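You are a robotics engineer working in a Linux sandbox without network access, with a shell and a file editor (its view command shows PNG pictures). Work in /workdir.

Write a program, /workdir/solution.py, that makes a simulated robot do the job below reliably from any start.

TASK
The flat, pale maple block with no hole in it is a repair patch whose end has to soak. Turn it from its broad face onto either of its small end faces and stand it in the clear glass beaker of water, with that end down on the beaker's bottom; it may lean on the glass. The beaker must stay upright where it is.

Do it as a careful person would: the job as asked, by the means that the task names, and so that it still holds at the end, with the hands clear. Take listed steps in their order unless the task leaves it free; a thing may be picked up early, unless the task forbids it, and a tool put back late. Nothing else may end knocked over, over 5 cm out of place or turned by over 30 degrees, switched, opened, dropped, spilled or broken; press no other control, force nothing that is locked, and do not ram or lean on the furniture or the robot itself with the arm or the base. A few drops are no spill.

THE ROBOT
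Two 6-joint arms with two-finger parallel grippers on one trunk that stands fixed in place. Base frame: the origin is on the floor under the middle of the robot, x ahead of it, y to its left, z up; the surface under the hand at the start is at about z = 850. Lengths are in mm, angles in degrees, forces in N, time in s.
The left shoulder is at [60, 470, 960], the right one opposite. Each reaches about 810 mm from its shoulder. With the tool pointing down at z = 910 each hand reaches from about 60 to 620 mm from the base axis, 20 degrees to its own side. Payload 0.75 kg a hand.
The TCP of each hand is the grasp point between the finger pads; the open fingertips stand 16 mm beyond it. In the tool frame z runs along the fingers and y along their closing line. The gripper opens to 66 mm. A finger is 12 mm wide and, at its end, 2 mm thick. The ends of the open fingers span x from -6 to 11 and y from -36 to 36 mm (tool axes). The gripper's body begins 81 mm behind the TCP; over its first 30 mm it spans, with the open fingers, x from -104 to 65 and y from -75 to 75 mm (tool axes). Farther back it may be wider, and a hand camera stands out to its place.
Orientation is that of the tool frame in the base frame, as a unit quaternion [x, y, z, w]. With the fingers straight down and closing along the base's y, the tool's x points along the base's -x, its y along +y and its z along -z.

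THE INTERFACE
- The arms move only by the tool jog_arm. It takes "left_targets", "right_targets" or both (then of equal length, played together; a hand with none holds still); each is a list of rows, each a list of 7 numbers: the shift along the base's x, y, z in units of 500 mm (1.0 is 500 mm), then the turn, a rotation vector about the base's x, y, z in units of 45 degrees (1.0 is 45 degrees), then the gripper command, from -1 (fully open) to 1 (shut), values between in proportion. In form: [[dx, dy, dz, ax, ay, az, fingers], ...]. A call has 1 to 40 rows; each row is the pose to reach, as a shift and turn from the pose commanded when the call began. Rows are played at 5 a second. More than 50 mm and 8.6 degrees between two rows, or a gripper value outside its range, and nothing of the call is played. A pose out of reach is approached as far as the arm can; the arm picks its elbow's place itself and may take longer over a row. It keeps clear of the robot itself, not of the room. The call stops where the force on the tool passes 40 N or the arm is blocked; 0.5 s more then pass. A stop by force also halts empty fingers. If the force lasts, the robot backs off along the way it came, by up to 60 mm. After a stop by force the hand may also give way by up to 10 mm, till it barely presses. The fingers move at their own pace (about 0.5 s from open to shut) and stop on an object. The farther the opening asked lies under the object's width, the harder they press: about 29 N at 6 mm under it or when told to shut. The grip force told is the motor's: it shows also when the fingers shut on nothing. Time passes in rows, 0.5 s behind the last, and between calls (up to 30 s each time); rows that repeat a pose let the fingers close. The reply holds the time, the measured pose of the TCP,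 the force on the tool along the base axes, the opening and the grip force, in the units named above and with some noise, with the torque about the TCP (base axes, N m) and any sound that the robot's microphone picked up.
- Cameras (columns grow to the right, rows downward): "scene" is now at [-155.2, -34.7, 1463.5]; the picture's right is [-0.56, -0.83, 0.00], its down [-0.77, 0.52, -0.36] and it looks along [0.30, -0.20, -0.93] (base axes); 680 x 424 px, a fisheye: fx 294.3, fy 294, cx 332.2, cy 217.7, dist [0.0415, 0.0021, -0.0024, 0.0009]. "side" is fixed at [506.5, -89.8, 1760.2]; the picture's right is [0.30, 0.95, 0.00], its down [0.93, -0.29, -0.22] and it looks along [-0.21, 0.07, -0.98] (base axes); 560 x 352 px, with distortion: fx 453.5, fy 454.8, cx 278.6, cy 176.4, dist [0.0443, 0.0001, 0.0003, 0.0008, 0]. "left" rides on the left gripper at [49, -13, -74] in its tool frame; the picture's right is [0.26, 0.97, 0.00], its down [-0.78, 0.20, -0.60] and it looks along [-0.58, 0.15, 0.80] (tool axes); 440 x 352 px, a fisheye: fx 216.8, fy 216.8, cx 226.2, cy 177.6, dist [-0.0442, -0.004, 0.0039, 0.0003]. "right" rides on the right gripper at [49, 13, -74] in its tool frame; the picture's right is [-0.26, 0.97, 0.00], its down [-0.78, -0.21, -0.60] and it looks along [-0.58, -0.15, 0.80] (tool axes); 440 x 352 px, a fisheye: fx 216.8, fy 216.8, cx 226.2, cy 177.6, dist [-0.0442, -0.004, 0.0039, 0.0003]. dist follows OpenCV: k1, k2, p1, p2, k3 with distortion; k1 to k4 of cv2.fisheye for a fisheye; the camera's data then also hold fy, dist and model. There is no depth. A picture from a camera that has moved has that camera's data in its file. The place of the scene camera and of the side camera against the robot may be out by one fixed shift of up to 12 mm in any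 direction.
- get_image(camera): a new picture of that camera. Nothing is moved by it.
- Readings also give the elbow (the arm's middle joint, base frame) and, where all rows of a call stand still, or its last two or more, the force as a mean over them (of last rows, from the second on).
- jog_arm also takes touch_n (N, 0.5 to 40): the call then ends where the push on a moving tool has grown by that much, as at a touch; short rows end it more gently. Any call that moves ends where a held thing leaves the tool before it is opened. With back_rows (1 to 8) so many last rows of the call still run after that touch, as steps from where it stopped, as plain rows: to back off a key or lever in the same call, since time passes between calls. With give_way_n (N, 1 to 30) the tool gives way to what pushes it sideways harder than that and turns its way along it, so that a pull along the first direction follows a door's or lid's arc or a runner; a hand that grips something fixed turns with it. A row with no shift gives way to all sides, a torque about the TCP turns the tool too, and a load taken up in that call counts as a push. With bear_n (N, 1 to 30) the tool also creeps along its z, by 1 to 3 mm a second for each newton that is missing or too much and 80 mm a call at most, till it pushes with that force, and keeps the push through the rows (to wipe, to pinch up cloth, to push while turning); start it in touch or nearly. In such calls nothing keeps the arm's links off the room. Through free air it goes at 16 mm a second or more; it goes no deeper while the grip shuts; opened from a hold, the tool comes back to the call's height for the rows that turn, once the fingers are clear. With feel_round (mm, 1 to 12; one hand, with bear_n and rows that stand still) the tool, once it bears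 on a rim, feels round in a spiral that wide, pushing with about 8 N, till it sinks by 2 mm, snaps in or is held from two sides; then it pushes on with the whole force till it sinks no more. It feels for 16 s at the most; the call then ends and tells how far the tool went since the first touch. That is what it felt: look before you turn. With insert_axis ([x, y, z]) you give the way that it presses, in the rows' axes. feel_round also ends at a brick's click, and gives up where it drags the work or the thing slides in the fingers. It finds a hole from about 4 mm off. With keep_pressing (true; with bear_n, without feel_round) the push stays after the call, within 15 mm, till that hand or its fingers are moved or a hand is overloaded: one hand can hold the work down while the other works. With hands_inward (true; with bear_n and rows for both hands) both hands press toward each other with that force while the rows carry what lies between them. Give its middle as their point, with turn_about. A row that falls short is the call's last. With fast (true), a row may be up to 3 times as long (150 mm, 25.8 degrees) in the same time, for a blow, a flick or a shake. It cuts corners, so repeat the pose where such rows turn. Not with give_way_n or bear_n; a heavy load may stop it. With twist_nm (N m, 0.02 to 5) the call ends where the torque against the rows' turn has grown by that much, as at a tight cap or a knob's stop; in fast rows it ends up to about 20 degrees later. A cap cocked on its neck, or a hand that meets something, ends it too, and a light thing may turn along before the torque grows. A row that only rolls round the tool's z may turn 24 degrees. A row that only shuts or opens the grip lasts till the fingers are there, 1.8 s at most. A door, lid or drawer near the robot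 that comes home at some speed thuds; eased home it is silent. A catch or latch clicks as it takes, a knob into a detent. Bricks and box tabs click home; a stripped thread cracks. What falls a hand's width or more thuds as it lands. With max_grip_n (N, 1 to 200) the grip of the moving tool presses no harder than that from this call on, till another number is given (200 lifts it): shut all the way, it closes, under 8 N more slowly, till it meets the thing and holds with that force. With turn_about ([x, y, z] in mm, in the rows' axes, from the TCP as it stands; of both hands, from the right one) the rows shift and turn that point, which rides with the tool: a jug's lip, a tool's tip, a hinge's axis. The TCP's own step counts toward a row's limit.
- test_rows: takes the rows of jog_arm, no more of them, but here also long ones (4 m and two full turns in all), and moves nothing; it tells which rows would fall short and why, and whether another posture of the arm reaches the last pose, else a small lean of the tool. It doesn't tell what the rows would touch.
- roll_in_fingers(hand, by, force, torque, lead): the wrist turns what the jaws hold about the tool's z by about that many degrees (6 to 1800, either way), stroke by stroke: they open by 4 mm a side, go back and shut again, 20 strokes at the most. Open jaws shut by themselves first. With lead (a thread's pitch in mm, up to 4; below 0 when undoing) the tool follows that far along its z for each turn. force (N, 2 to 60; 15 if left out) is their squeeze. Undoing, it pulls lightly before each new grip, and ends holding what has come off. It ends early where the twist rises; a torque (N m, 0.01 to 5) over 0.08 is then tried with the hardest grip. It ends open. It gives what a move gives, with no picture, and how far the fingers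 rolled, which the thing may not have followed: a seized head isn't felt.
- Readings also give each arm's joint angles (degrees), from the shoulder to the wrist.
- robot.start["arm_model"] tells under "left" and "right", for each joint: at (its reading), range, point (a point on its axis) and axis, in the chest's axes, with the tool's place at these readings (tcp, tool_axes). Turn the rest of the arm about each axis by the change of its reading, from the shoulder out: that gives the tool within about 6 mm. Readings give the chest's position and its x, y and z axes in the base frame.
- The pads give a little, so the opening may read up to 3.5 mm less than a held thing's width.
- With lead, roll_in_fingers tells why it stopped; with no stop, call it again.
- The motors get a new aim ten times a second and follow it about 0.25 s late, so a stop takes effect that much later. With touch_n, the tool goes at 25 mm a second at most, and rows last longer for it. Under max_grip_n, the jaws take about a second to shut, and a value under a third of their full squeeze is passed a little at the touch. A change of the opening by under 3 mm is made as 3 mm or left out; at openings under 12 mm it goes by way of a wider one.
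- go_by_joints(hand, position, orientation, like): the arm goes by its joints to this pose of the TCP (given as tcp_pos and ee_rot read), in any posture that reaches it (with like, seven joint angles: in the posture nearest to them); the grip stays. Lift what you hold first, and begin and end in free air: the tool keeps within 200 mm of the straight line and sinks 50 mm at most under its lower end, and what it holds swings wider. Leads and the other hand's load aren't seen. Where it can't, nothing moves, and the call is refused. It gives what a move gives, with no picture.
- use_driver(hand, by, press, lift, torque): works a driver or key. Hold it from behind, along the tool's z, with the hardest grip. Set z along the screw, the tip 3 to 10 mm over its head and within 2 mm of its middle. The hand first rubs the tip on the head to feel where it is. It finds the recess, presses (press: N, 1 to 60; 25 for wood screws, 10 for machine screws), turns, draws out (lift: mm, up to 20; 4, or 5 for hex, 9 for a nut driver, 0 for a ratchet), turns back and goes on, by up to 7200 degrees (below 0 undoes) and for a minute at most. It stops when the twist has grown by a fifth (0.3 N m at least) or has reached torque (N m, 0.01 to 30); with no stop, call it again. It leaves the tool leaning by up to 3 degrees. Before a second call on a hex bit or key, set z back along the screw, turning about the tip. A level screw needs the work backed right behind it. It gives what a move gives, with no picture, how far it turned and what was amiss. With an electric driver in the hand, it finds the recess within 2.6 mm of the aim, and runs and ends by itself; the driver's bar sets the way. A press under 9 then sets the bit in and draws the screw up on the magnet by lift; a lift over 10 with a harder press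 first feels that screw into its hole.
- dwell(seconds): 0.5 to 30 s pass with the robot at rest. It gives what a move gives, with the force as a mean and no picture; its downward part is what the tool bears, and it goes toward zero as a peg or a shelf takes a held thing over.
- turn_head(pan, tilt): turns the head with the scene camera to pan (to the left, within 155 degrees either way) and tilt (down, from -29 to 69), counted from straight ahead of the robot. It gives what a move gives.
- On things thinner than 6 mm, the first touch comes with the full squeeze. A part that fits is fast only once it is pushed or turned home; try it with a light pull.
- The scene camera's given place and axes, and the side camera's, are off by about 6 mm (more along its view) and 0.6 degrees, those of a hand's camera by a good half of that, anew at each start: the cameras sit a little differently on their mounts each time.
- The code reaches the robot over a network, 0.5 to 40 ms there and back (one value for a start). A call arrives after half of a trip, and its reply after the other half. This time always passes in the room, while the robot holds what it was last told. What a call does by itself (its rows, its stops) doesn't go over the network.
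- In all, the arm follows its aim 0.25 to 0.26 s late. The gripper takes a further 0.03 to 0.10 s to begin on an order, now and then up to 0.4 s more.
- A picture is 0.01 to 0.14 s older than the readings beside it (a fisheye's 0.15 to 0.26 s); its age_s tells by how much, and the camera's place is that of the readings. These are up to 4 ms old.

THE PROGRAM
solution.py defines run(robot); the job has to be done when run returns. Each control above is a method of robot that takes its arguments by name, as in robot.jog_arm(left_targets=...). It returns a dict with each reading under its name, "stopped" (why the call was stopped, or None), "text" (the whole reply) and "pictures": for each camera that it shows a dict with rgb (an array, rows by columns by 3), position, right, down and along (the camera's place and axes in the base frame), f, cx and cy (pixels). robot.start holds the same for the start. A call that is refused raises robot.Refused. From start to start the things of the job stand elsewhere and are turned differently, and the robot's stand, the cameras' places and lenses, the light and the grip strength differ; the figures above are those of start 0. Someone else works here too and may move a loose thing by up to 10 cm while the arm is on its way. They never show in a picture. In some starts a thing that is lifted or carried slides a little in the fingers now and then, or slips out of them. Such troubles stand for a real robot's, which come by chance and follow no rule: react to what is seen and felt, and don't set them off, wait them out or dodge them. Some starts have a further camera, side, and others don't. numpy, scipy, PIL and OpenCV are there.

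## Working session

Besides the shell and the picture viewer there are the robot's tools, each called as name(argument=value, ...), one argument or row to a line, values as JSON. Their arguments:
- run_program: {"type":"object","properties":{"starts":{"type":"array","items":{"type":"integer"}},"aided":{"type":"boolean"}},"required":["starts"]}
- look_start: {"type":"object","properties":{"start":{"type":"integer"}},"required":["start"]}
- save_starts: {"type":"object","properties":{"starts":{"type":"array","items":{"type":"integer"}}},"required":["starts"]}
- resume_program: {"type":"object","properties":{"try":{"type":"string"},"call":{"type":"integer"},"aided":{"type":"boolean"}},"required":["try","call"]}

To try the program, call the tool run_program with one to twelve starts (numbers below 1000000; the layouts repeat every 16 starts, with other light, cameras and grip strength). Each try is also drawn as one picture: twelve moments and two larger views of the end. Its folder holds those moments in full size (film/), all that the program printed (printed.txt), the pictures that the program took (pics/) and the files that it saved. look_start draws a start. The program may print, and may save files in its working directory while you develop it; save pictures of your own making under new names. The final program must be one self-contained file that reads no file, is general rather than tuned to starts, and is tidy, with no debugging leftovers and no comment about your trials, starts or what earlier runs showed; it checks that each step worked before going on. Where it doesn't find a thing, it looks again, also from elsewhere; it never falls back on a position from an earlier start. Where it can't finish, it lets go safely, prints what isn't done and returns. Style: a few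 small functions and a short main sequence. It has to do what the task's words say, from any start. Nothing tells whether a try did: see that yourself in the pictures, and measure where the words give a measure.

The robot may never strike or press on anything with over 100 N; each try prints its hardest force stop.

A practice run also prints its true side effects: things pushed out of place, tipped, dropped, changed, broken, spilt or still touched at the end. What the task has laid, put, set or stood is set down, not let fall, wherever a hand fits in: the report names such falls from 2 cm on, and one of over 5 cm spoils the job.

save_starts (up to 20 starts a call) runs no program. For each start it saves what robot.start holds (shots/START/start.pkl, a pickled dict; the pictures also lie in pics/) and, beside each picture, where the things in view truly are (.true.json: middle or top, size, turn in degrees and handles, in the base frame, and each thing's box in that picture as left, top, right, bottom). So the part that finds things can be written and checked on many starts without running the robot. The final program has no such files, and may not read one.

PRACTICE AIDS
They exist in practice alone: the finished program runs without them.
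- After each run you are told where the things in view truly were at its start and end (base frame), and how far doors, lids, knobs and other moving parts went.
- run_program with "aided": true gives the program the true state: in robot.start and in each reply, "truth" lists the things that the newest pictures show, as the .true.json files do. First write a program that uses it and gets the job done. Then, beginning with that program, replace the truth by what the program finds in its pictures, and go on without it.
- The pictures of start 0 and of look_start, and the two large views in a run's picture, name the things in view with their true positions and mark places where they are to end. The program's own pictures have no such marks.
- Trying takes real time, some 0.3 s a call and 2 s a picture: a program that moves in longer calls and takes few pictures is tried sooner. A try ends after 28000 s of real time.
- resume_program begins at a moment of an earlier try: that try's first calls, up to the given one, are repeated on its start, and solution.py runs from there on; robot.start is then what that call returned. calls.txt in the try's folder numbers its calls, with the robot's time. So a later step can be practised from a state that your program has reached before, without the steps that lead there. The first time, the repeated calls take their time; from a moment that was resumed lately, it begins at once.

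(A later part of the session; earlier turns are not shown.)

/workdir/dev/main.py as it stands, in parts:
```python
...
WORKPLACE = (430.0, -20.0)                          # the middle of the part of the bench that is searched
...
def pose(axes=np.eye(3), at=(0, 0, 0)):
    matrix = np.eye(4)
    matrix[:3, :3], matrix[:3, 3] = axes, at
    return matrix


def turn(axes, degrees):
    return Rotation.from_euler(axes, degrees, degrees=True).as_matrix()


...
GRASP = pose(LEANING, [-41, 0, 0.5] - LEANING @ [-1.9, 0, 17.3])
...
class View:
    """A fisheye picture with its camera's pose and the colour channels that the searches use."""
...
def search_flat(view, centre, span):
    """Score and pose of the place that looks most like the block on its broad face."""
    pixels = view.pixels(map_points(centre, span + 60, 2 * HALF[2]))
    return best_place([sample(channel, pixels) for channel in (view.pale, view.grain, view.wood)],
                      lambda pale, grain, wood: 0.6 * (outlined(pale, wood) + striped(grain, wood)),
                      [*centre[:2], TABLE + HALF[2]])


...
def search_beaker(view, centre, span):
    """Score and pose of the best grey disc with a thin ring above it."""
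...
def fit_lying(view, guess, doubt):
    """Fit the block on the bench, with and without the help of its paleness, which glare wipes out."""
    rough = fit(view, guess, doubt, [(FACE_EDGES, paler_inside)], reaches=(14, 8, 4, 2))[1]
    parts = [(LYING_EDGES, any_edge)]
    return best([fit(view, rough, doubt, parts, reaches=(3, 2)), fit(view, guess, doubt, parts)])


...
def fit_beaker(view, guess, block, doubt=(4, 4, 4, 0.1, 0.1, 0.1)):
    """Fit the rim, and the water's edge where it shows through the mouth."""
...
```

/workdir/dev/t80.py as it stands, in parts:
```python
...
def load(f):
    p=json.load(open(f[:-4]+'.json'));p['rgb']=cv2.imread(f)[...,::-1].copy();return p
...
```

run_program(
  starts=[358,359,360,361,362,363,364,365,366,367,368,369],
  aided=true,
)

```text
start 358: the program ran to its end; ended at 180 s after 86 calls; force stops 0; side effects: none; picture: runs/049_start358/film.png
truly, at the start (base frame, mm): maple repair patch middle [530.0, -62.0, 856.0], turned 30.0 degrees; lab beaker middle [349.0, -8.0, 897.0], turned 21.0 degrees
truly, at the end (base frame, mm): maple repair patch middle [351.0, -9.0, 909.0], turned 165.0 degrees; lab beaker middle [350.0, -10.0, 897.0], turned 25.0 degrees
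block ([530.0, -62.0, 856.0], 30.0, 0) beaker [349.0, -8.0, 897.0] 0
lay 21.0 [477. -15.]
block ([472.0, -16.0, 856.0], 90.0, 0) beaker [349.0, -8.0, 897.0] 0
==== main
left
The block stands in the beaker.

start 359: the program ran to its end; ended at 175 s after 82 calls; force stops 0; side effects: none; picture: runs/049_start359/film.png
truly, at the start (base frame, mm): maple repair patch middle [511.0, -171.0, 856.0], turned -135.0 degrees; lab beaker middle [328.0, 22.0, 897.0], turned 136.0 degrees
truly, at the end (base frame, mm): maple repair patch middle [327.0, 27.0, 909.0], turned 167.0 degrees; lab beaker middle [328.0, 25.0, 897.0], turned 134.0 degrees
block ([511.0, -171.0, 856.0], -135.0, 0) beaker [328.0, 22.0, 897.0] 0
lay 27.0 [470.  -4.]
block ([474.0, -1.0, 856.0], -91.0, 0) beaker [328.0, 22.0, 897.0] 0
==== main
left
The block stands in the beaker.

start 360: the program ran to its end; ended at 220 s after 105 calls; force stops 0; side effects: none; picture: runs/049_start360/film.png
truly, at the start (base frame, mm): maple repair patch middle [386.0, -119.0, 856.0], turned 28.0 degrees; lab beaker middle [423.0, 125.0, 897.0], turned -125.0 degrees
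truly, at the end (base frame, mm): maple repair patch middle [422.0, 123.0, 909.0], turned -80.0 degrees; lab beaker middle [423.0, 125.0, 897.0], turned -126.0 degrees
block ([386.0, -119.0, 856.0], 28.0, 0) beaker [423.0, 125.0, 897.0] 0
lay 35.0 [354. -53.]
block ([354.0, -45.0, 856.0], 125.0, 0) beaker [423.0, 125.0, 897.0] 0
==== main
left
Trouble: the block has moved.
left
The block stands in the beaker.

start 361: the program ran to its end; ended at 180 s after 81 calls; force stops 0; side effects: none; picture: runs/049_start361/film.png
truly, at the start (base frame, mm): maple repair patch middle [438.0, -141.0, 856.0], turned -103.0 degrees; lab beaker middle [431.0, 44.0, 897.0], turned 137.0 degrees
truly, at the end (base frame, mm): maple repair patch middle [430.0, 47.0, 909.0], turned 143.0 degrees; lab beaker middle [430.0, 46.0, 897.0], turned 137.0 degrees
block ([438.0, -141.0, 856.0], -103.0, 0) beaker [431.0, 44.0, 897.0] 0
lay 32.0 [ 342. -102.]
block ([341.0, -104.0, 856.0], -53.0, 0) beaker [431.0, 44.0, 897.0] 0
==== main
left
The block stands in the beaker.

start 362: the program crashed; ended at 94 s after 39 calls; force stops 1, the hardest at 40 N; side effects: none; picture: runs/049_start362/film.png
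truly, at the start (base frame, mm): maple repair patch middle [380.0, -109.0, 856.0], turned -100.0 degrees; lab beaker middle [420.0, 15.0, 897.0], turned -143.0 degrees
truly, at the end (base frame, mm): maple repair patch middle [339.0, 100.0, 856.0], turned -149.0 degrees; lab beaker middle [420.0, 15.0, 897.0], turned -143.0 degrees
block ([380.0, -109.0, 856.0], -100.0, 0) beaker [420.0, 15.0, 897.0] 0
the block has moved
block ([439.0, -138.0, 856.0], -105.0, 0) beaker [420.0, 15.0, 897.0] 0
lay 27.0 [341. 101.]
block ([339.0, 100.0, 856.0], -149.0, 0) beaker [420.0, 15.0, 897.0] 0
Traceback (most recent call last):
  File "solution.py", line 1027, in run
    arms[1].swing(pose(turn('y',180),[290,50,1130]))
    ~~~~~~~~~~~~~^^^^^^^^^^^^^^^^^^^^^^^^^^^^^^^^^^^
  File "solution.py", line 233, in swing
    self.follow(arc(next((rise for rise in range(0, 30, 2) if lowest(arc(rise), 25) > floor), 30)))
    ~~~~~~~~~~~^^^^^^^^^^^^^^^^^^^^^^^^^^^^^^^^^^^^^^^^^^^^^^^^^^^^^^^^^^^^^^^^^^^^^^^^^^^^^^^^^^^^
  File "solution.py", line 213, in follow
    require(not self.reply["stopped"], self.reply["stopped"])
    ~~~~~~~^^^^^^^^^^^^^^^^^^^^^^^^^^^^^^^^^^^^^^^^^^^^^^^^^^
  File "solution.py", line 33, in require
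    raise Trouble(trouble)
<run_path>.Trouble: stopped in row 24 (left hand): the force on the tool passed its limit at 40 N (the readings are from after the stop); the commanded pose is now the measured one

start 363: the program ran to its end; ended at 298 s after 129 calls; force stops 0; side effects: none; picture: runs/049_start363/film.png
truly, at the start (base frame, mm): maple repair patch middle [291.0, -203.0, 856.0], turned -55.0 degrees; lab beaker middle [391.0, 49.0, 897.0], turned 92.0 degrees
truly, at the end (base frame, mm): maple repair patch middle [388.0, 57.0, 909.0], turned -33.0 degrees; lab beaker middle [388.0, 56.0, 897.0], turned 96.0 degrees
block ([291.0, -203.0, 856.0], -55.0, 0) beaker [391.0, 49.0, 897.0] 0
lay 6.0 [341. -81.]
block ([340.0, -80.0, 856.0], 125.0, 0) beaker [391.0, 49.0, 897.0] 0
lay -0.0 [342. -69.]
block ([340.0, -68.0, 856.0], 120.0, 0) beaker [391.0, 49.0, 897.0] 0
lay 10.0 [340. 155.]
block ([338.0, 162.0, 856.0], 44.0, 0) beaker [391.0, 49.0, 897.0] 0
==== main
left
The block stands in the beaker.

start 364: the program ran to its end; ended at 186 s after 91 calls; force stops 0; side effects: none; picture: runs/049_start364/film.png
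truly, at the start (base frame, mm): maple repair patch middle [353.0, -69.0, 856.0], turned 174.0 degrees; lab beaker middle [493.0, 127.0, 897.0], turned 28.0 degrees
truly, at the end (base frame, mm): maple repair patch middle [495.0, 130.0, 909.0], turned -150.0 degrees; lab beaker middle [494.0, 128.0, 897.0], turned 30.0 degrees
block ([353.0, -69.0, 856.0], 174.0, 0) beaker [493.0, 127.0, 897.0] 0
==== main
left
Trouble: the block has moved.
right
Trouble: stopped in row 9 (right hand): the held thing left the tool; the commanded pose is now the measured one.
right
The block stands in the beaker.

start 365: the program ran to its end; ended at 175 s after 78 calls; force stops 0; side effects: none; picture: runs/049_start365/film.png
truly, at the start (base frame, mm): maple repair patch middle [354.0, -193.0, 856.0], turned 21.0 degrees; lab beaker middle [365.0, 7.0, 897.0], turned 166.0 degrees
truly, at the end (base frame, mm): maple repair patch middle [364.0, 7.0, 909.0], turned -179.0 degrees; lab beaker middle [365.0, 7.0, 897.0], turned 165.0 degrees
block ([354.0, -193.0, 856.0], 21.0, 0) beaker [365.0, 7.0, 897.0] 0
lay 10.0 [352. 141.]
block ([352.0, 132.0, 856.0], 30.0, 0) beaker [365.0, 7.0, 897.0] 0
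==== main
left
The block stands in the beaker.

start 366: the program ran to its end; ended at 166 s after 81 calls; force stops 0; side effects: none; picture: runs/049_start366/film.png
truly, at the start (base frame, mm): maple repair patch middle [370.0, -193.0, 856.0], turned 166.0 degrees; lab beaker middle [382.0, 64.0, 897.0], turned 19.0 degrees
truly, at the end (base frame, mm): maple repair patch middle [380.0, 67.0, 909.0], turned -105.0 degrees; lab beaker middle [378.0, 67.0, 897.0], turned 16.0 degrees
block ([370.0, -193.0, 856.0], 166.0, 0) beaker [382.0, 64.0, 897.0] 0
lay 23.0 [350. -53.]
block ([354.0, -62.0, 856.0], -179.0, 0) beaker [382.0, 64.0, 897.0] 0
==== main
left
The block stands in the beaker.

start 367: the program ran to its end; ended at 151 s after 68 calls; force stops 0; side effects: none; picture: runs/049_start367/film.png
truly, at the start (base frame, mm): maple repair patch middle [266.0, -105.0, 856.0], turned -105.0 degrees; lab beaker middle [372.0, 132.0, 897.0], turned -122.0 degrees
truly, at the end (base frame, mm): maple repair patch middle [374.0, 129.0, 909.0], turned 52.0 degrees; lab beaker middle [374.0, 130.0, 897.0], turned -129.0 degrees
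block ([266.0, -105.0, 856.0], -105.0, 0) beaker [372.0, 132.0, 897.0] 0
==== main
left
Trouble: the block has moved.
right
The block stands in the beaker.

start 368: the program ran to its end; ended at 190 s after 93 calls; force stops 0; side effects: none; picture: runs/049_start368/film.png
truly, at the start (base frame, mm): maple repair patch middle [368.0, -114.0, 856.0], turned -30.0 degrees; lab beaker middle [530.0, -28.0, 897.0], turned 76.0 degrees
truly, at the end (base frame, mm): maple repair patch middle [527.0, -26.0, 909.0], turned 84.0 degrees; lab beaker middle [526.0, -28.0, 897.0], turned 76.0 degrees
block ([368.0, -114.0, 856.0], -30.0, 0) beaker [530.0, -28.0, 897.0] 0
==== main
left
Trouble: stopped in row 6 (left hand): the held thing left the tool; the commanded pose is now the measured one.
left
Trouble: the block has moved.
right
The block stands in the beaker.

start 369: the program ran to its end; ended at 390 s after 171 calls; force stops 0; side effects: none; picture: runs/049_start369/film.png
truly, at the start (base frame, mm): maple repair patch middle [395.0, -110.0, 856.0], turned 84.0 degrees; lab beaker middle [376.0, 80.0, 897.0], turned 74.0 degrees
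truly, at the end (base frame, mm): maple repair patch middle [395.0, -110.0, 856.0], turned 84.0 degrees; lab beaker middle [376.0, 80.0, 897.0], turned 74.0 degrees
block ([395.0, -110.0, 856.0], 84.0, 0) beaker [376.0, 80.0, 897.0] 0
the block is not where it was seen
block ([395.0, -110.0, 856.0], 84.0, 0) beaker [376.0, 80.0, 897.0] 0
the block is not where it was seen
block ([395.0, -110.0, 856.0], 84.0, 0) beaker [376.0, 80.0, 897.0] 0
the block is not where it was seen
block ([395.0, -110.0, 856.0], 84.0, 0) beaker [376.0, 80.0, 897.0] 0
the block is not where it was seen
block ([395.0, -110.0, 856.0], 84.0, 0) beaker [376.0, 80.0, 897.0] 0
the block is not where it was seen
==== main
right
Trouble: the block is not where it was seen.
right
Trouble: the block is not where it was seen.
right
Trouble: the block is not where it was seen.
right
Trouble: the block is not where it was seen.
right
Trouble: the block is not where it was seen.
right
Trouble: the block is not where it was seen.
right
Trouble: the block is not where it was seen.
right
Trouble: the block is not where it was seen.
right
Trouble: the block is not where it was seen.
right
Trouble: the block is not where it was seen.
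Not done: the block is not seen standing in the beaker.
```

```bash
cd /workdir/runs; head -40 049_start369/notes.txt; ls 049_start369/pics | head -20; echo; tail -8 049_start362/calls.txt | cut -c1-300
```

```text
  [look 0 t=21.4 w=66.0]
fingers 0.45 [-3.8 -2.4  0.7 -0.1  0.   0.2]
  [look 1 t=21.4 w=66.0]
search_flat 0.42 [335. -96.]
hover 0 0.36 [ 335.5 -111.9  873.9   -2.4    6.2   89.1]
trouble the block is not where it was seen 21.40 [ 385.1 -185.5  994.7]
  [look 2 t=43.7 w=66.0]
fingers 0.44 [-0.   0.  -0.1 -0.   0.   0.1]
  [look 3 t=43.7 w=66.0]
search_flat 0.43 [328.1 -94.1]
hover 0 0.46 [332.5 -96.1 857.5  -2.3   1.4  82.6]
trouble the block is not where it was seen 43.70 [ 385.1 -185.6  993.2]
  [look 4 t=65.7 w=66.0]
fingers 0.44 [-0.   0.  -0.  -0.   0.   0.1]
  [look 5 t=65.7 w=66.0]
search_flat 0.43 [ 329. -100.]
hover 0 0.42 [332.2 -94.1 855.8  -1.3   1.3  82.7]
trouble the block is not where it was seen 65.70 [ 385.7 -185.5  993.2]
  [look 6 t=87.7 w=66.0]
fingers 0.47 [-0.   0.  -0.  -0.   0.   0.1]
  [look 7 t=87.7 w=66.0]
search_flat 0.43 [329. -98.]
hover 0 0.49 [332.7 -96.  856.5  -4.5   0.9  82.6]
trouble the block is not where it was seen 87.70 [ 385.9 -183.8  993.6]
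  [look 8 t=109.9 w=66.0]
fingers 0.44 [ 0.  0. -0. -0.  0.  0.]
  [look 9 t=109.9 w=66.0]
search_flat 0.44 [331. -94.]
hover 0 0.43 [332.3 -93.4 854.3  -3.3   0.2  82.5]
trouble the block is not where it was seen 109.90 [ 385.4 -186.   993.9]
======== main
  [look 10 t=129.1 w=66.0]
fingers 0.64 [-12.7 476.9  25.4  -2.   -0.2   0.5]
search_beaker 0.85 [374.  94.]
search_flat 0.98 [398.4 -95.7]
search_on_side 0.39 [ 811.3 -313.3] 110.00
  [look 11 t=146.6 w=66.0]
fingers 0.40 [-3.9 -2.6  0.5 -0.1  0.   0.1]
  [look 12 t=146.6 w=66.0]
search_flat 0.44 [327.8 -99.5]
000_left.json
000_left.png
000_right.json
000_right.png
000_scene.json
000_scene.png
000_side.json
000_side.png
005_scene.json
005_scene.png
009_right.json
009_right.png
010_right.json
010_right.png
016_scene.json
016_scene.png
020_right.json
020_right.png
021_right.json
021_right.png

32 71.0 s jog_arm
33 73.5 s jog_arm
34 77.1 s jog_arm
35 82.5 s jog_arm
36 87.2 s jog_arm
37 88.2 s turn_head
38 88.3 s get_image
39 93.5 s jog_arm
```

View /workdir/runs/049_start362/film.png

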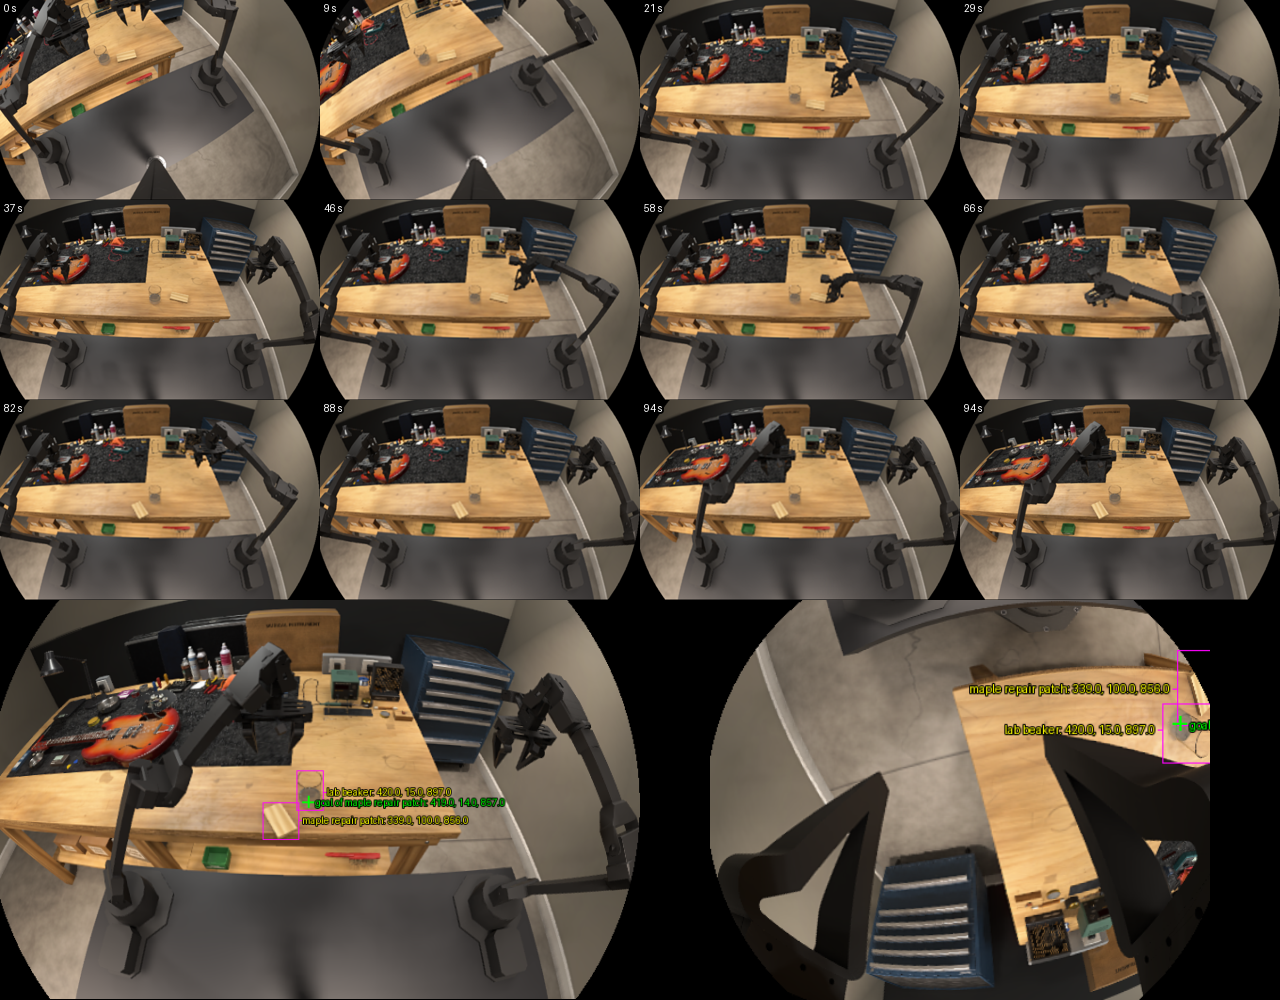

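```bash
cd /workdir/runs/049_start369; python3 -c "
import cv2,numpy as np,glob
a=cv2.imread('pics/010_right.png');b=cv2.imread('pics/005_scene.png')
a=cv2.resize(a,None,fx=2,fy=2,interpolation=cv2.INTER_CUBIC)
b=cv2.resize(b[100:330,200:500],None,fx=2,fy=2,interpolation=cv2.INTER_CUBIC)
c=np.zeros((704,880+600,3),np.uint8);c[:,:880]=a;c[:460,880:]=b
cv2.imwrite('/workdir/v/a.png',c)"; sed -n 40,80p notes.txt
```

```text
search_flat 0.44 [327.8 -99.5]
hover 0 0.39 [ 331.  -108.4  872.2    0.1   -0.1   82.1]
trouble the block is not where it was seen 146.60 [ 384.4 -171.6  991.8]
search_beaker 0.85 [374.  94.]
search_flat 0.95 [398.4 -95.7]
search_on_side 0.40 [ 811.3 -313.3] 110.00
  [look 13 t=172.0 w=66.0]
fingers 0.41 [-0.   0.  -0.  -0.   0.   0.1]
  [look 14 t=172.0 w=66.0]
search_flat 0.44 [328.1 -95.5]
hover 0 0.48 [ 331.2 -105.5  871.3   -0.9    4.1   82.7]
trouble the block is not where it was seen 172.00 [ 383.5 -170.9  993.2]
search_beaker 0.86 [374.  94.]
search_flat 0.98 [398.4 -95.7]
search_on_side 0.40 [ 811.3 -313.3] 110.00
  [look 15 t=197.3 w=66.0]
fingers 0.47 [ 0.  0. -0. -0.  0.  0.]
  [look 16 t=197.3 w=66.0]
search_flat 0.42 [326.  -97.4]
hover 0 0.46 [ 330.5 -105.7  868.6    0.3    5.3   82.9]
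trouble the block is not where it was seen 197.30 [ 383.8 -169.5  994. ]
search_beaker 0.85 [374.  94.]
search_flat 0.96 [398.4 -95.7]
search_on_side 0.41 [ 810.6 -311.4] 110.00
  [look 17 t=222.8 w=66.0]
fingers 0.42 [ 0. -0. -0.  0.  0.  0.]
  [look 18 t=222.8 w=66.0]
search_flat 0.39 [325.8 -99.3]
hover 0 0.46 [ 330.  -106.3  867.6    3.4    4.3   82.8]
trouble the block is not where it was seen 222.80 [ 383.7 -170.3  994.9]
search_beaker 0.85 [374.  94.]
search_flat 0.95 [398.4 -95.7]
search_on_side 0.41 [ 811.3 -313.3] 110.00
  [look 19 t=248.3 w=66.0]
fingers 0.43 [-0. -0. -0.  0.  0.  0.]
  [look 20 t=248.3 w=66.0]
search_flat 0.43 [328.  -97.5]
hover 0 0.44 [ 330.5 -109.4  869.9    0.2    3.6   82.6]
trouble the block is not where it was seen 248.30 [ 383.5 -169.9  993.4]
search_beaker 0.86 [374.  94.]
search_flat 0.96 [398.4 -95.7]
```

View /workdir/v/a.png

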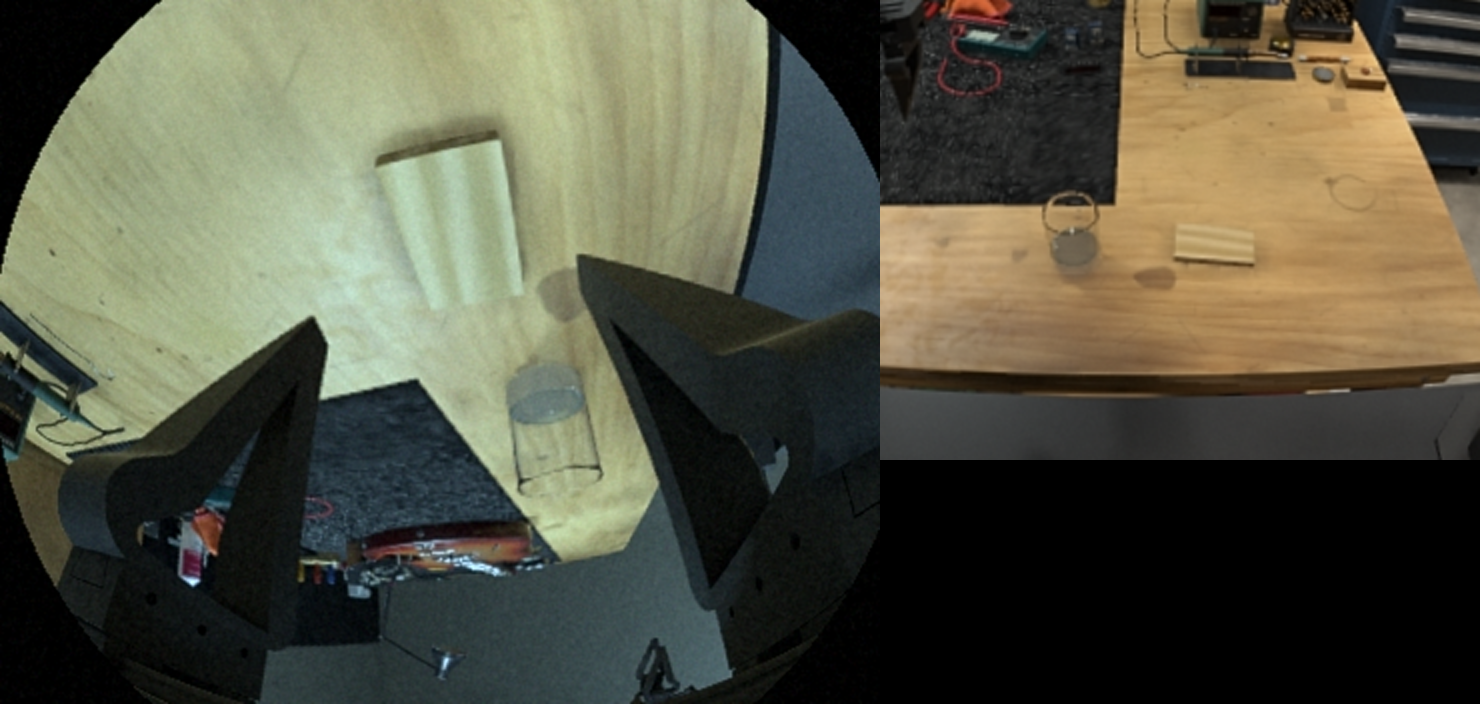

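```bash
cd /workdir/dev; cat > t84.py <<'E'
import pickle,glob
from main import *
np.set_printoptions(precision=2,suppress=True,linewidth=170)
L=[l for l in pickle.load(open('../runs/049_start369/log.pkl','rb')) if l[0]=='look']
_,pic,frame,tool,w=L[1]
v=View(pic);v.frame=frame
red,green,blue=np.moveaxis(np.log(cv2.GaussianBlur(v.rgb,(0,0),0.7)+8),-1,0)
for name,(r,c) in dict(block=(110,228),left=(110,170),right=(110,290),water=(202,272)).items():
    s=np.s_[r-6:r+6,c-10:c+10];print(name,red[s].mean().round(2),'warm',np.percentile((red-blue)[s],[5,50,95]),'g-r',(green-red)[s].mean().round(2),'wood',v.wood[s].mean(),'lit',v.lit[s].mean())
bench=(red-blue>0.3)&(red>4.35);print(np.median((red-blue)[bench]),np.median((green-red)[bench]),bench.mean())
ims=[v.wood,v.lit,np.clip((v.warm+0.2)/0.9,0,1),np.clip((v.pale-np.median(v.pale[bench]))/0.4+0.5,0,1)]
cv2.imwrite('../v/a.png',(np.vstack([np.hstack(ims[:2]),np.hstack(ims[2:])])*255).astype(np.uint8))
R=[]
for f in sorted(glob.glob('../runs/*/pics/000_right.png'))+sorted(glob.glob('../shots/*/pics/*right.png')):
    rgb=cv2.imread(f)[...,::-1].astype(np.float32)
    red,green,blue=np.moveaxis(np.log(cv2.GaussianBlur(rgb,(0,0),0.7)+8),-1,0)
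    bench=(red-blue>0.2)&(red>4.35)
    R.append((np.median((red-blue)[bench]),np.median((green-red)[bench]),np.median(red[bench]),f.split('start')[-1].split('/')[0] if 'runs' in f else f.split('/')[2]))
R=sorted({r[3]:r for r in R}.values());print(len(R));print([(round(float(a),2),round(float(b),2),round(float(c),2),d) for a,b,c,d in R[:14]+R[-5:]])
print(np.percentile([r[:3] for r in R],[0,5,25,50,75,95,100],axis=0))
E
python3 t84.py; ls; ls ../shots | wc -l
```

```text
block 5.19 warm [0.01 0.06 0.13] g-r 0.11 wood 0.020833334 lit 0.1625
left 5.26 warm [0.01 0.05 0.09] g-r 0.1 wood 0.0 lit 0.6333333
right 5.14 warm [0.21 0.25 0.27] g-r 0.03 wood 1.0 lit 1.0
water 4.73 warm [-0.13 -0.11 -0.05] g-r 0.15 wood 0.0 lit 0.004166667
0.3655784 -0.046159267 0.01487603305785124
317
[(0.23, 0.02, 5.1, '369'), (0.3, -0.06, 5.33, '183'), (0.32, -0.12, 5.33, '2022'), (0.4, -0.1, 5.55, '2023'), (0.4, -0.13, 5.56, '147'), (0.41, -0.11, 5.53, '9'), (0.41, -0.12, 5.37, '57'), (0.41, -0.12, 5.43, '313'), (0.42, -0.13, 5.43, '28'), (0.43, -0.14, 5.46, '92'), (0.43, -0.16, 5.32, '144'), (0.44, -0.14, 5.4, '342'), (0.45, -0.13, 5.4, '188'), (0.46, -0.16, 5.42, '166'), (0.75, -0.32, 5.15, '105'), (0.76, -0.29, 5.28, '4'), (0.76, -0.31, 5.22, '187'), (0.77, -0.29, 5.29, '197'), (0.77, -0.3, 5.28, '155')]
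[[ 0.23 -0.32  4.98]
 [ 0.46 -0.27  5.14]
 [ 0.55 -0.24  5.24]
 [ 0.6  -0.21  5.31]
 [ 0.64 -0.19  5.38]
 [ 0.71 -0.14  5.47]
 [ 0.77  0.02  5.56]]
bad.pkl
base.py
build.sh
chroma.py
dbg.py
devlog.py
devlog_v1.py
e1.py
e2.py
e3.py
e4.py
e5.py
e6.py
edge.pkl
feas.py
fing.pkl
fol.pkl
gb.pkl
hook1.py
hook2.py
hook3.py
hook4.py
hook5.py
hook6.py
hook7.py
hook8.py
hov.pkl
lay.pkl
lib.py
main.py
main_final.py
main_v1.py
main_v10.py
main_v11.py
main_v2.py
main_v3.py
main_v4.py
main_v5.py
main_v6.py
main_v7.py
main_v8.py
main_v9.py
motion.py
r75.pkl
r77.pkl
res45.pkl
t1.py
t10.py
t11.py
t12.py
t13.py
t14.py
t15.py
t16.py
t17.py
t18.py
t19.py
t2.py
t20.py
t21.py
t22.py
t23.py
t24.py
t25.py
t26.py
t27.py
t28.py
t29.py
t3.py
t30.py
t31.py
t32.py
t33.py
t34.py
t35.py
t36.py
t37.py
t38.py
t39.py
t3b.py
t4.py
t40.py
t41.py
t42.py
t43.py
t44.py
t45.py
t46.py
t47.py
t48.py
t49.py
t5.py
t50.py
t51.py
t52.py
t53.py
t54.py
t55.py
t56.py
t57.py
t58.py
t59.py
t6.py
t60.py
t61.py
t62.py
t63.py
t64.py
t65.py
t66.py
t67.py
t68.py
t69.py
t7.py
t70.py
t71.py
t72.py
t73.py
t74.py
t75.py
t76.py
t77.py
t78.py
t79.py
t8.py
t80.py
t81.py
t82.py
t83.py
t84.py
t9.py
vis.py
vis2.py
156
```

View /workdir/v/a.png

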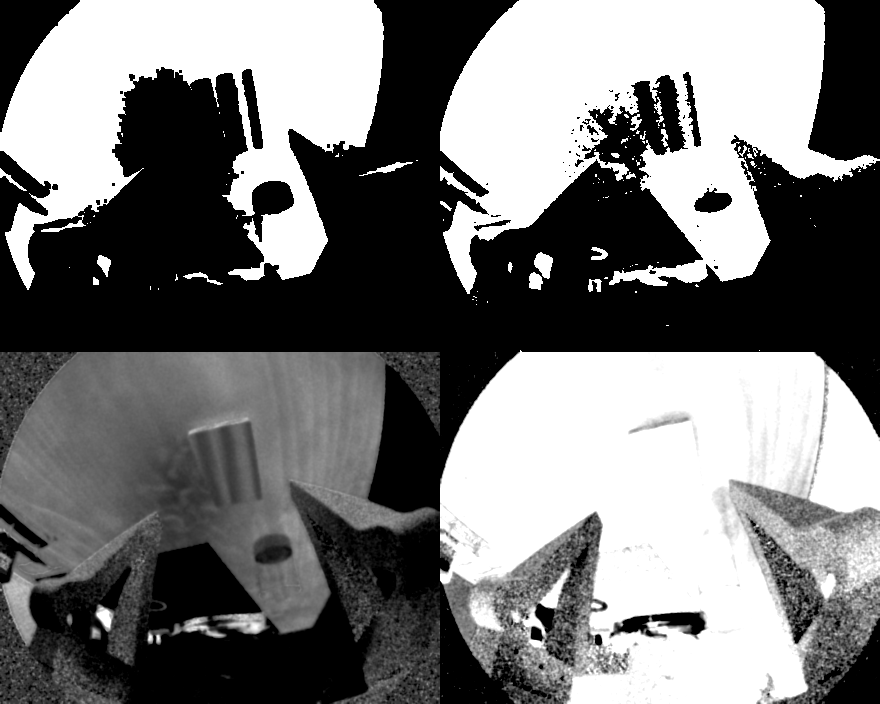

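```bash
cd /workdir/dev; nproc; cat t77.py | head -60; ls ../runs/*/log.pkl | wc -l; ls ../runs/*/data.pkl | cut -d/ -f3 | cut -c1-3 | sort | uniq -c; ls ../runs/*/log.pkl | cut -d/ -f3 | cut -c1-3 | sort | uniq -c | paste -sd' '; ls ../runs/049_start369
```

```text
2
import glob,pickle,json,os,re
from main import *
from multiprocessing import Pool
np.set_printoptions(precision=2,suppress=True,linewidth=170)
def load(f):
    p=json.load(open(f[:-4]+'.json'));p['rgb']=cv2.imread(f)[...,::-1].copy();return p
EDGE,OTHER=pickle.load(open('edge.pkl','rb'))
LAY={s:[t for t in json.load(open(f'../shots/{s}/pics/000_scene.true.json'))['things'] if 'maple' in t['name']][0] for s in range(16)}
ITEMS=[(*e,True) for e in EDGE]+[(*e,False) for e in OTHER if e[2] and e[2]['centre'][2]==856]
seen=set()
for d in sorted(glob.glob('../runs/0[23]*')):
    s=int(d.split('start')[1]);f=d+'/pics/004_scene.png'
    if s not in seen and os.path.exists(f) and int(d.split('/')[2][:3])>=26 and 'turn_head' in open(d+'/calls.txt').read().split('\n')[1]: seen.add(s);ITEMS.append((d[8:],load(f),LAY[s%16],'scene',False))
def job(a):
    v=View(a[1]);return search_flat(v,WORKPLACE,300),search_flat(v,WORKPLACE,420),search_on_side(v,WORKPLACE,420)
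if __name__=='__main__':
    cv2.setNumThreads(1);print(len(ITEMS))
    with Pool(2) as P: R=P.map(job,ITEMS)
    pickle.dump(R,open('r77.pkl','wb'))
200
      6 040
      3 041
      2 042
     12 043
     12 047
      1 002       3 004       2 006       3 007       3 008      12 009      12 015      12 016      12 020      12 025       6 026      12 027      12 028       1 029      12 030      12 031      10 032       1 033      12 034       1 036      12 037       1 044       1 045      12 046      12 048      11 049
calls.txt
film
film.png
log.pkl
notes.txt
pics
printed.txt
solution.py
```

```bash
cd /workdir/dev; cat > mkreg.py <<'E'
import glob,pickle,json,os,re
from main import *
def load(f):
    p=json.load(open(f[:-4]+'.json'));p['rgb']=cv2.imread(f)[...,::-1].copy();return p
LAY={s:{('block' if 'maple' in t['name'] else 'beaker'):t['centre'] for t in json.load(open(f'../shots/{s}/pics/000_scene.true.json'))['things'] if 'maple' in t['name'] or 'beaker' in t['name']} for s in range(16)}
S=[];H=[];seen=set();seenh=set()
for d in sorted(glob.glob('../runs/0[234]*')):
    n=int(d.split('/')[2][:3]);s=int(d.split('start')[1])
    if n<26 or n in (44,45): continue
    fs=sorted(glob.glob(d+'/pics/*_scene.png'))
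    if s not in seen and len(fs)>1 and int(fs[1].split('/')[-1][:3])<8:
        p=load(fs[1])
        if abs(p['along'][1])<0.05: seen.add(s);S.append((d[8:],p,LAY[s%16]))
    if s not in seenh and os.path.exists(d+'/log.pkl'):
        seenh.add(s);L=pickle.load(open(d+'/log.pkl','rb'));last=None;cnt={}
        for l in L:
            if l[0]=='look': last=l
            elif l[0]=='note' and l[1][0] in('hover','peek','pick'):
                k=l[1][0];cnt[k]=cnt.get(k,0)+1
                if k=='pick':
                    if cnt[k] in (1,4): H.append((d[8:],k,last[1],last[2],l[1][2],l[1],last[3]))
                elif cnt[k]==1: H.append((d[8:],k,last[1],last[2],l[1][2],l[1][3],last[3]))
print(len(S),len(H),len(seenh));pickle.dump((S,H),open('reg.pkl','wb'))
print([ (h[0],h[1],round(h[4],2)) for h in H if h[1]!='pick' and h[4]<0.6 and h[1]=='hover'])
print([h[5] for h in H if h[1]=='pick'][:2])
E
python3 mkreg.py
cat > t85.py <<'E'
import pickle
from main import *
np.set_printoptions(precision=2,suppress=True,linewidth=170)
S,H=pickle.load(open('reg.pkl','rb'))
for tag,P in (('scene',[s[1] for s in S]),*((k,[h[2] for h in H if h[1]==k]) for k in('hover','pick','peek'))):
    R=[]
    for p in P:
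        logs=np.log(cv2.GaussianBlur(p['rgb'].astype(np.float32),(0,0),0.7)+8);r,g,b=np.moveaxis(logs,-1,0)
        old=np.median(logs[(r-b>0.3)&(r>4.35)],0)
        row=[old[0],old[0]-old[2],old[1]-old[0]]
        for pc in (70,80):
            new=np.median(logs[r>=np.percentile(r,pc)],0)-old;row+=[new[0],new[0]-new[2],new[1]-new[0]]
        w=(r-b)[r>4.35];new=np.median(logs[(r-b>np.percentile(w,80)-0.3)&(r>4.35)],0)-old;row+=[new[0],new[0]-new[2],new[1]-new[0]]
        R.append(row)
    print(tag,len(R));print(np.percentile(R,[0,5,50,95,100],axis=0))
E
python3 t85.py
```

```text
159 425 108
[('049_start369', 'hover', 0.36)]
[['pick', 60, 0.7736873905727649, array([-0.85436537, -1.22511247, -0.12184918, -0.05722221,  0.16659348,
       -0.05041529])], ['pick', 14, 0.8011542209289371, array([ 0.12089069,  1.0355661 ,  0.97961476,  0.076373  ,  0.17777127,
       -0.01104063])]]
scene 159
[[ 4.83  0.41 -0.34 -0.15 -0.26 -0.11  0.02 -0.17 -0.11 -0.02 -0.01 -0.13]
 [ 4.99  0.5  -0.29 -0.12 -0.22 -0.08  0.03 -0.13 -0.09 -0.   -0.   -0.11]
 [ 5.26  0.64 -0.25 -0.07 -0.13  0.02  0.05 -0.06  0.02  0.    0.    0.  ]
 [ 5.42  0.71 -0.19  0.25  0.14  0.07  0.34  0.19  0.03  0.3   0.27  0.  ]
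 [ 5.44  0.73 -0.17  0.35  0.24  0.1   0.51  0.29  0.05  0.47  0.39  0.02]]
hover 108
[[ 4.64  0.34 -0.34  0.   -0.27 -0.    0.   -0.28 -0.01 -0.   -0.26 -0.04]
 [ 5.19  0.5  -0.3   0.01 -0.07  0.    0.03 -0.11  0.01 -0.   -0.01 -0.  ]
 [ 5.38  0.63 -0.24  0.04 -0.02  0.02  0.07 -0.03  0.03  0.    0.    0.  ]
 [ 5.53  0.73 -0.17  0.11  0.01  0.05  0.15  0.01  0.08  0.06  0.05  0.01]
 [ 5.57  0.76 -0.07  0.55  0.06  0.27  0.58  0.06  0.28  0.52  0.12  0.27]]
pick 213
[[ 4.9   0.33 -0.34  0.   -0.17 -0.04  0.   -0.23 -0.02 -0.22 -0.04 -0.15]
 [ 5.08  0.52 -0.3   0.03 -0.09 -0.    0.05 -0.12  0.   -0.03 -0.   -0.01]
 [ 5.32  0.64 -0.24  0.07 -0.03  0.02  0.11 -0.05  0.03  0.    0.   -0.  ]
 [ 5.51  0.74 -0.17  0.16  0.02  0.05  0.21  0.02  0.07  0.04  0.07  0.01]
 [ 5.57  0.77 -0.06  0.37  0.11  0.13  0.41  0.11  0.15  0.08  0.34  0.03]]
peek 104
[[ 4.87  0.39 -0.33 -0.21 -0.33 -0.08  0.05 -0.21 -0.11 -0.18 -0.03 -0.16]
 [ 5.01  0.51 -0.32 -0.1  -0.25 -0.04  0.06 -0.13 -0.05 -0.05 -0.   -0.08]
 [ 5.19  0.64 -0.26  0.05 -0.06  0.02  0.17 -0.03  0.04  0.01  0.02 -0.  ]
 [ 5.36  0.71 -0.2   0.27  0.09  0.12  0.38  0.17  0.08  0.23  0.22  0.01]
 [ 5.45  0.74 -0.14  0.36  0.18  0.16  0.47  0.29  0.1   0.36  0.35  0.02]]
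```

```bash
cd /workdir/dev; cat > t86.py <<'E'
import pickle,sys
import main
from main import *
from multiprocessing import Pool
np.set_printoptions(precision=2,suppress=True,linewidth=170)
S,H=pickle.load(open('reg.pkl','rb'))
class V1(View):
    def __init__(self,picture):
        self.picture = picture
        axes = np.column_stack([picture["right"], picture["down"], picture["along"]])
        self.frame = pose(Rotation.from_matrix(axes).as_matrix(), picture["position"])
        self.rgb = picture["rgb"].astype(np.float32)
        logs=np.log(cv2.GaussianBlur(self.rgb, (0, 0), 0.7) + 8)
        bright=logs[logs[...,0]>4.35];warm=bright[:,0]-bright[:,2]
        bench=np.median(bright[warm>np.percentile(warm,75)-0.3],0)
        red, self.green, blue = np.moveaxis(logs-bench, -1, 0)
        self.warm = np.where(logs[...,0] > 5.55, 0, red - blue)
        self.pale = 1.2 * self.green - red
        self.grain = blue - self.green
        self.lit = np.float32((red > - 1.1) & (self.green < red + 0.35))
        self.wood = cv2.erode(np.float32((red > - 0.75) & (self.warm > -0.5)), np.ones((3, 3)))
class V2(View):
    def __init__(self,picture):
        self.picture = picture
        axes = np.column_stack([picture["right"], picture["down"], picture["along"]])
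        self.frame = pose(Rotation.from_matrix(axes).as_matrix(), picture["position"])
        self.rgb = picture["rgb"].astype(np.float32)
        red, self.green, blue = np.moveaxis(np.log(cv2.GaussianBlur(self.rgb, (0, 0), 0.7) + 8), -1, 0)
        glare=red>5.55
        cast=max(0,0.6-np.percentile((red-blue)[red>4.35],75))
        red,blue=red+0.6*cast,blue-0.4*cast
        bench = (red - blue > 0.3) & (red > 4.35)
        bench_red, bench_warm = (np.median(c[bench]) if bench.any() else 0 for c in (red, red - blue))
        self.warm = np.where(glare, bench_warm, red - blue)
        self.pale = 1.2 * self.green - red
        self.grain = blue - self.green
        self.lit = np.float32((red > bench_red - 1.1) & (self.green < red + 0.1))
        self.wood = cv2.erode(np.float32((red > bench_red - 0.75) & (self.warm > 0.12)), np.ones((3, 3)))
CL={'old':View,'v1':V1,'v2':V2}
CAST={'none':[0,0,0],'cold':[-0.22,0,0.18],'warm':[0.0,-0.12,-0.28]}
def tint(p,c):
    return dict(p,rgb=np.clip(p['rgb']*np.exp(CAST[c]),0,255).astype(np.uint8))
def job(a):
    kind,i,cl,c=a
    if kind=='scene':
        n,p,t=S[i];v=CL[cl](tint(p,c))
        s,f=search_flat(v,WORKPLACE,420);k,g=search_beaker(v,WORKPLACE,300)
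        return n,s,norm(f[:2,3]-t['block'][:2]),k,norm(g[:2,3]-t['beaker'][:2])
    n,k,p,frame,q,F,tool=H[i];v=CL[cl](tint(p,c));v.frame=frame
    if kind=='hover':
        if n=='049_start369': F=pose(turn('z',84),[395,-110,856])
        s,g=search_flat(v,F[:3,3],140);g=g@pose(turn('z',180*(g[:3,0]@F[:3,0]<0)))
        q,b=fit_lying(v,g,[10,10,15,3,3,4]);return n,s,norm((g-F)[:2,3]),q,norm((b-F)[:3,3])
    if kind=='peek':
        s,g=search_beaker(v,F[:3,3],140);g=g@pose(F[:3,:3])
        q,b=fit_beaker(v,g,tool@inv(GRASP),[10,10,15,3,3,0.1]);return n,s,norm((g-F)[:2,3]),q,norm((b-F)[:3,3])
if __name__=='__main__':
    cv2.setNumThreads(1);OUT={}
    with Pool(2) as P:
        for kind in sys.argv[1].split(','):
            idx=range(0,len(S),2) if kind=='scene' else [i for i,h in enumerate(H) if h[1]==kind]
            for c in sys.argv[3].split(','):
                for cl in sys.argv[2].split(','):
                    R=P.map(job,[(kind,i,cl,c) for i in idx]);OUT[kind,c,cl]=R;A=np.array([r[1:] for r in R])
                    if kind=='scene': bad=[(A[:,1]>40),(A[:,0]<0.7),(A[:,3]>40),(A[:,2]<0.4)]
                    else: bad=[A[:,1]>25,A[:,3]>8,A[:,2]<(0.64 if kind=='hover' else 0.4)]
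                    print(kind,c,cl,len(R),[int(b.sum()) for b in bad],np.percentile(A[:,0],[0,5,50]),np.percentile(A[:,2],[0,5,50]),flush=True)
    pickle.dump(OUT,open('r86_'+sys.argv[1]+'.pkl','wb'))
E
export OMP_NUM_THREADS=1 OPENBLAS_NUM_THREADS=1; time python3 t86.py hover,peek old,v1,v2 none,cold,warm
```

```text
hover none old 108 [1, 1, 1] [0.42 0.79 0.96] [0.36 0.78 0.87]
hover none v1 108 [0, 1, 0] [0.71 0.79 0.96] [0.74 0.78 0.87]
hover none v2 108 [0, 1, 0] [0.71 0.79 0.96] [0.74 0.78 0.87]
hover cold old 108 [49, 51, 51] [0.09 0.28 0.47] [0.16 0.25 0.77]
hover cold v1 108 [0, 1, 0] [0.71 0.79 0.96] [0.74 0.78 0.87]
hover cold v2 108 [0, 1, 0] [0.71 0.79 0.96] [0.74 0.78 0.87]
hover warm old 108 [0, 1, 0] [0.72 0.79 0.96] [0.74 0.78 0.87]
hover warm v1 108 [0, 1, 0] [0.72 0.79 0.96] [0.74 0.78 0.87]
hover warm v2 108 [0, 1, 0] [0.72 0.79 0.96] [0.74 0.78 0.87]
peek none old 104 [1, 2, 5] [0.2  0.53 0.84] [0.23 0.43 0.67]
peek none v1 104 [1, 2, 5] [0.2  0.54 0.85] [0.23 0.43 0.67]
peek none v2 104 [1, 2, 5] [0.2  0.53 0.84] [0.23 0.43 0.67]
peek cold old 104 [21, 21, 25] [0.11 0.19 0.74] [0.   0.08 0.65]
peek cold v1 104 [1, 2, 5] [0.2  0.54 0.84] [0.23 0.46 0.66]
peek cold v2 104 [1, 2, 5] [0.2  0.53 0.84] [0.23 0.46 0.66]
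peek warm old 104 [2, 2, 5] [0.25 0.48 0.84] [0.12 0.43 0.64]
peek warm v1 104 [1, 1, 5] [0.2  0.54 0.85] [0.23 0.43 0.64]
peek warm v2 104 [2, 2, 5] [0.25 0.48 0.84] [0.12 0.43 0.64]
real	2m32.148s
user	4m27.933s
sys	0m3.729s
```

```bash
cd /workdir/dev; export OMP_NUM_THREADS=1 OPENBLAS_NUM_THREADS=1; time python3 t86.py scene old,v1,v2 none,cold,warm
```

```text
scene none old 80 [0, 0, 0, 2] [0.74 0.78 0.97] [0.33 0.49 0.76]
scene none v1 80 [0, 0, 0, 2] [0.74 0.78 0.97] [0.33 0.49 0.76]
scene none v2 80 [0, 0, 0, 2] [0.74 0.78 0.97] [0.33 0.49 0.76]
scene cold old 80 [41, 59, 13, 16] [0.4  0.43 0.58] [0.13 0.2  0.72]
scene cold v1 80 [0, 0, 0, 2] [0.74 0.77 0.96] [0.33 0.47 0.75]
scene cold v2 80 [0, 0, 0, 2] [0.74 0.77 0.96] [0.33 0.47 0.75]
scene warm old 80 [0, 0, 1, 2] [0.74 0.77 0.96] [0.32 0.49 0.77]
scene warm v1 80 [0, 0, 1, 2] [0.74 0.77 0.96] [0.32 0.49 0.77]
scene warm v2 80 [0, 0, 1, 2] [0.74 0.77 0.96] [0.32 0.49 0.77]
real	3m44.525s
user	6m51.979s
sys	0m12.191s
```

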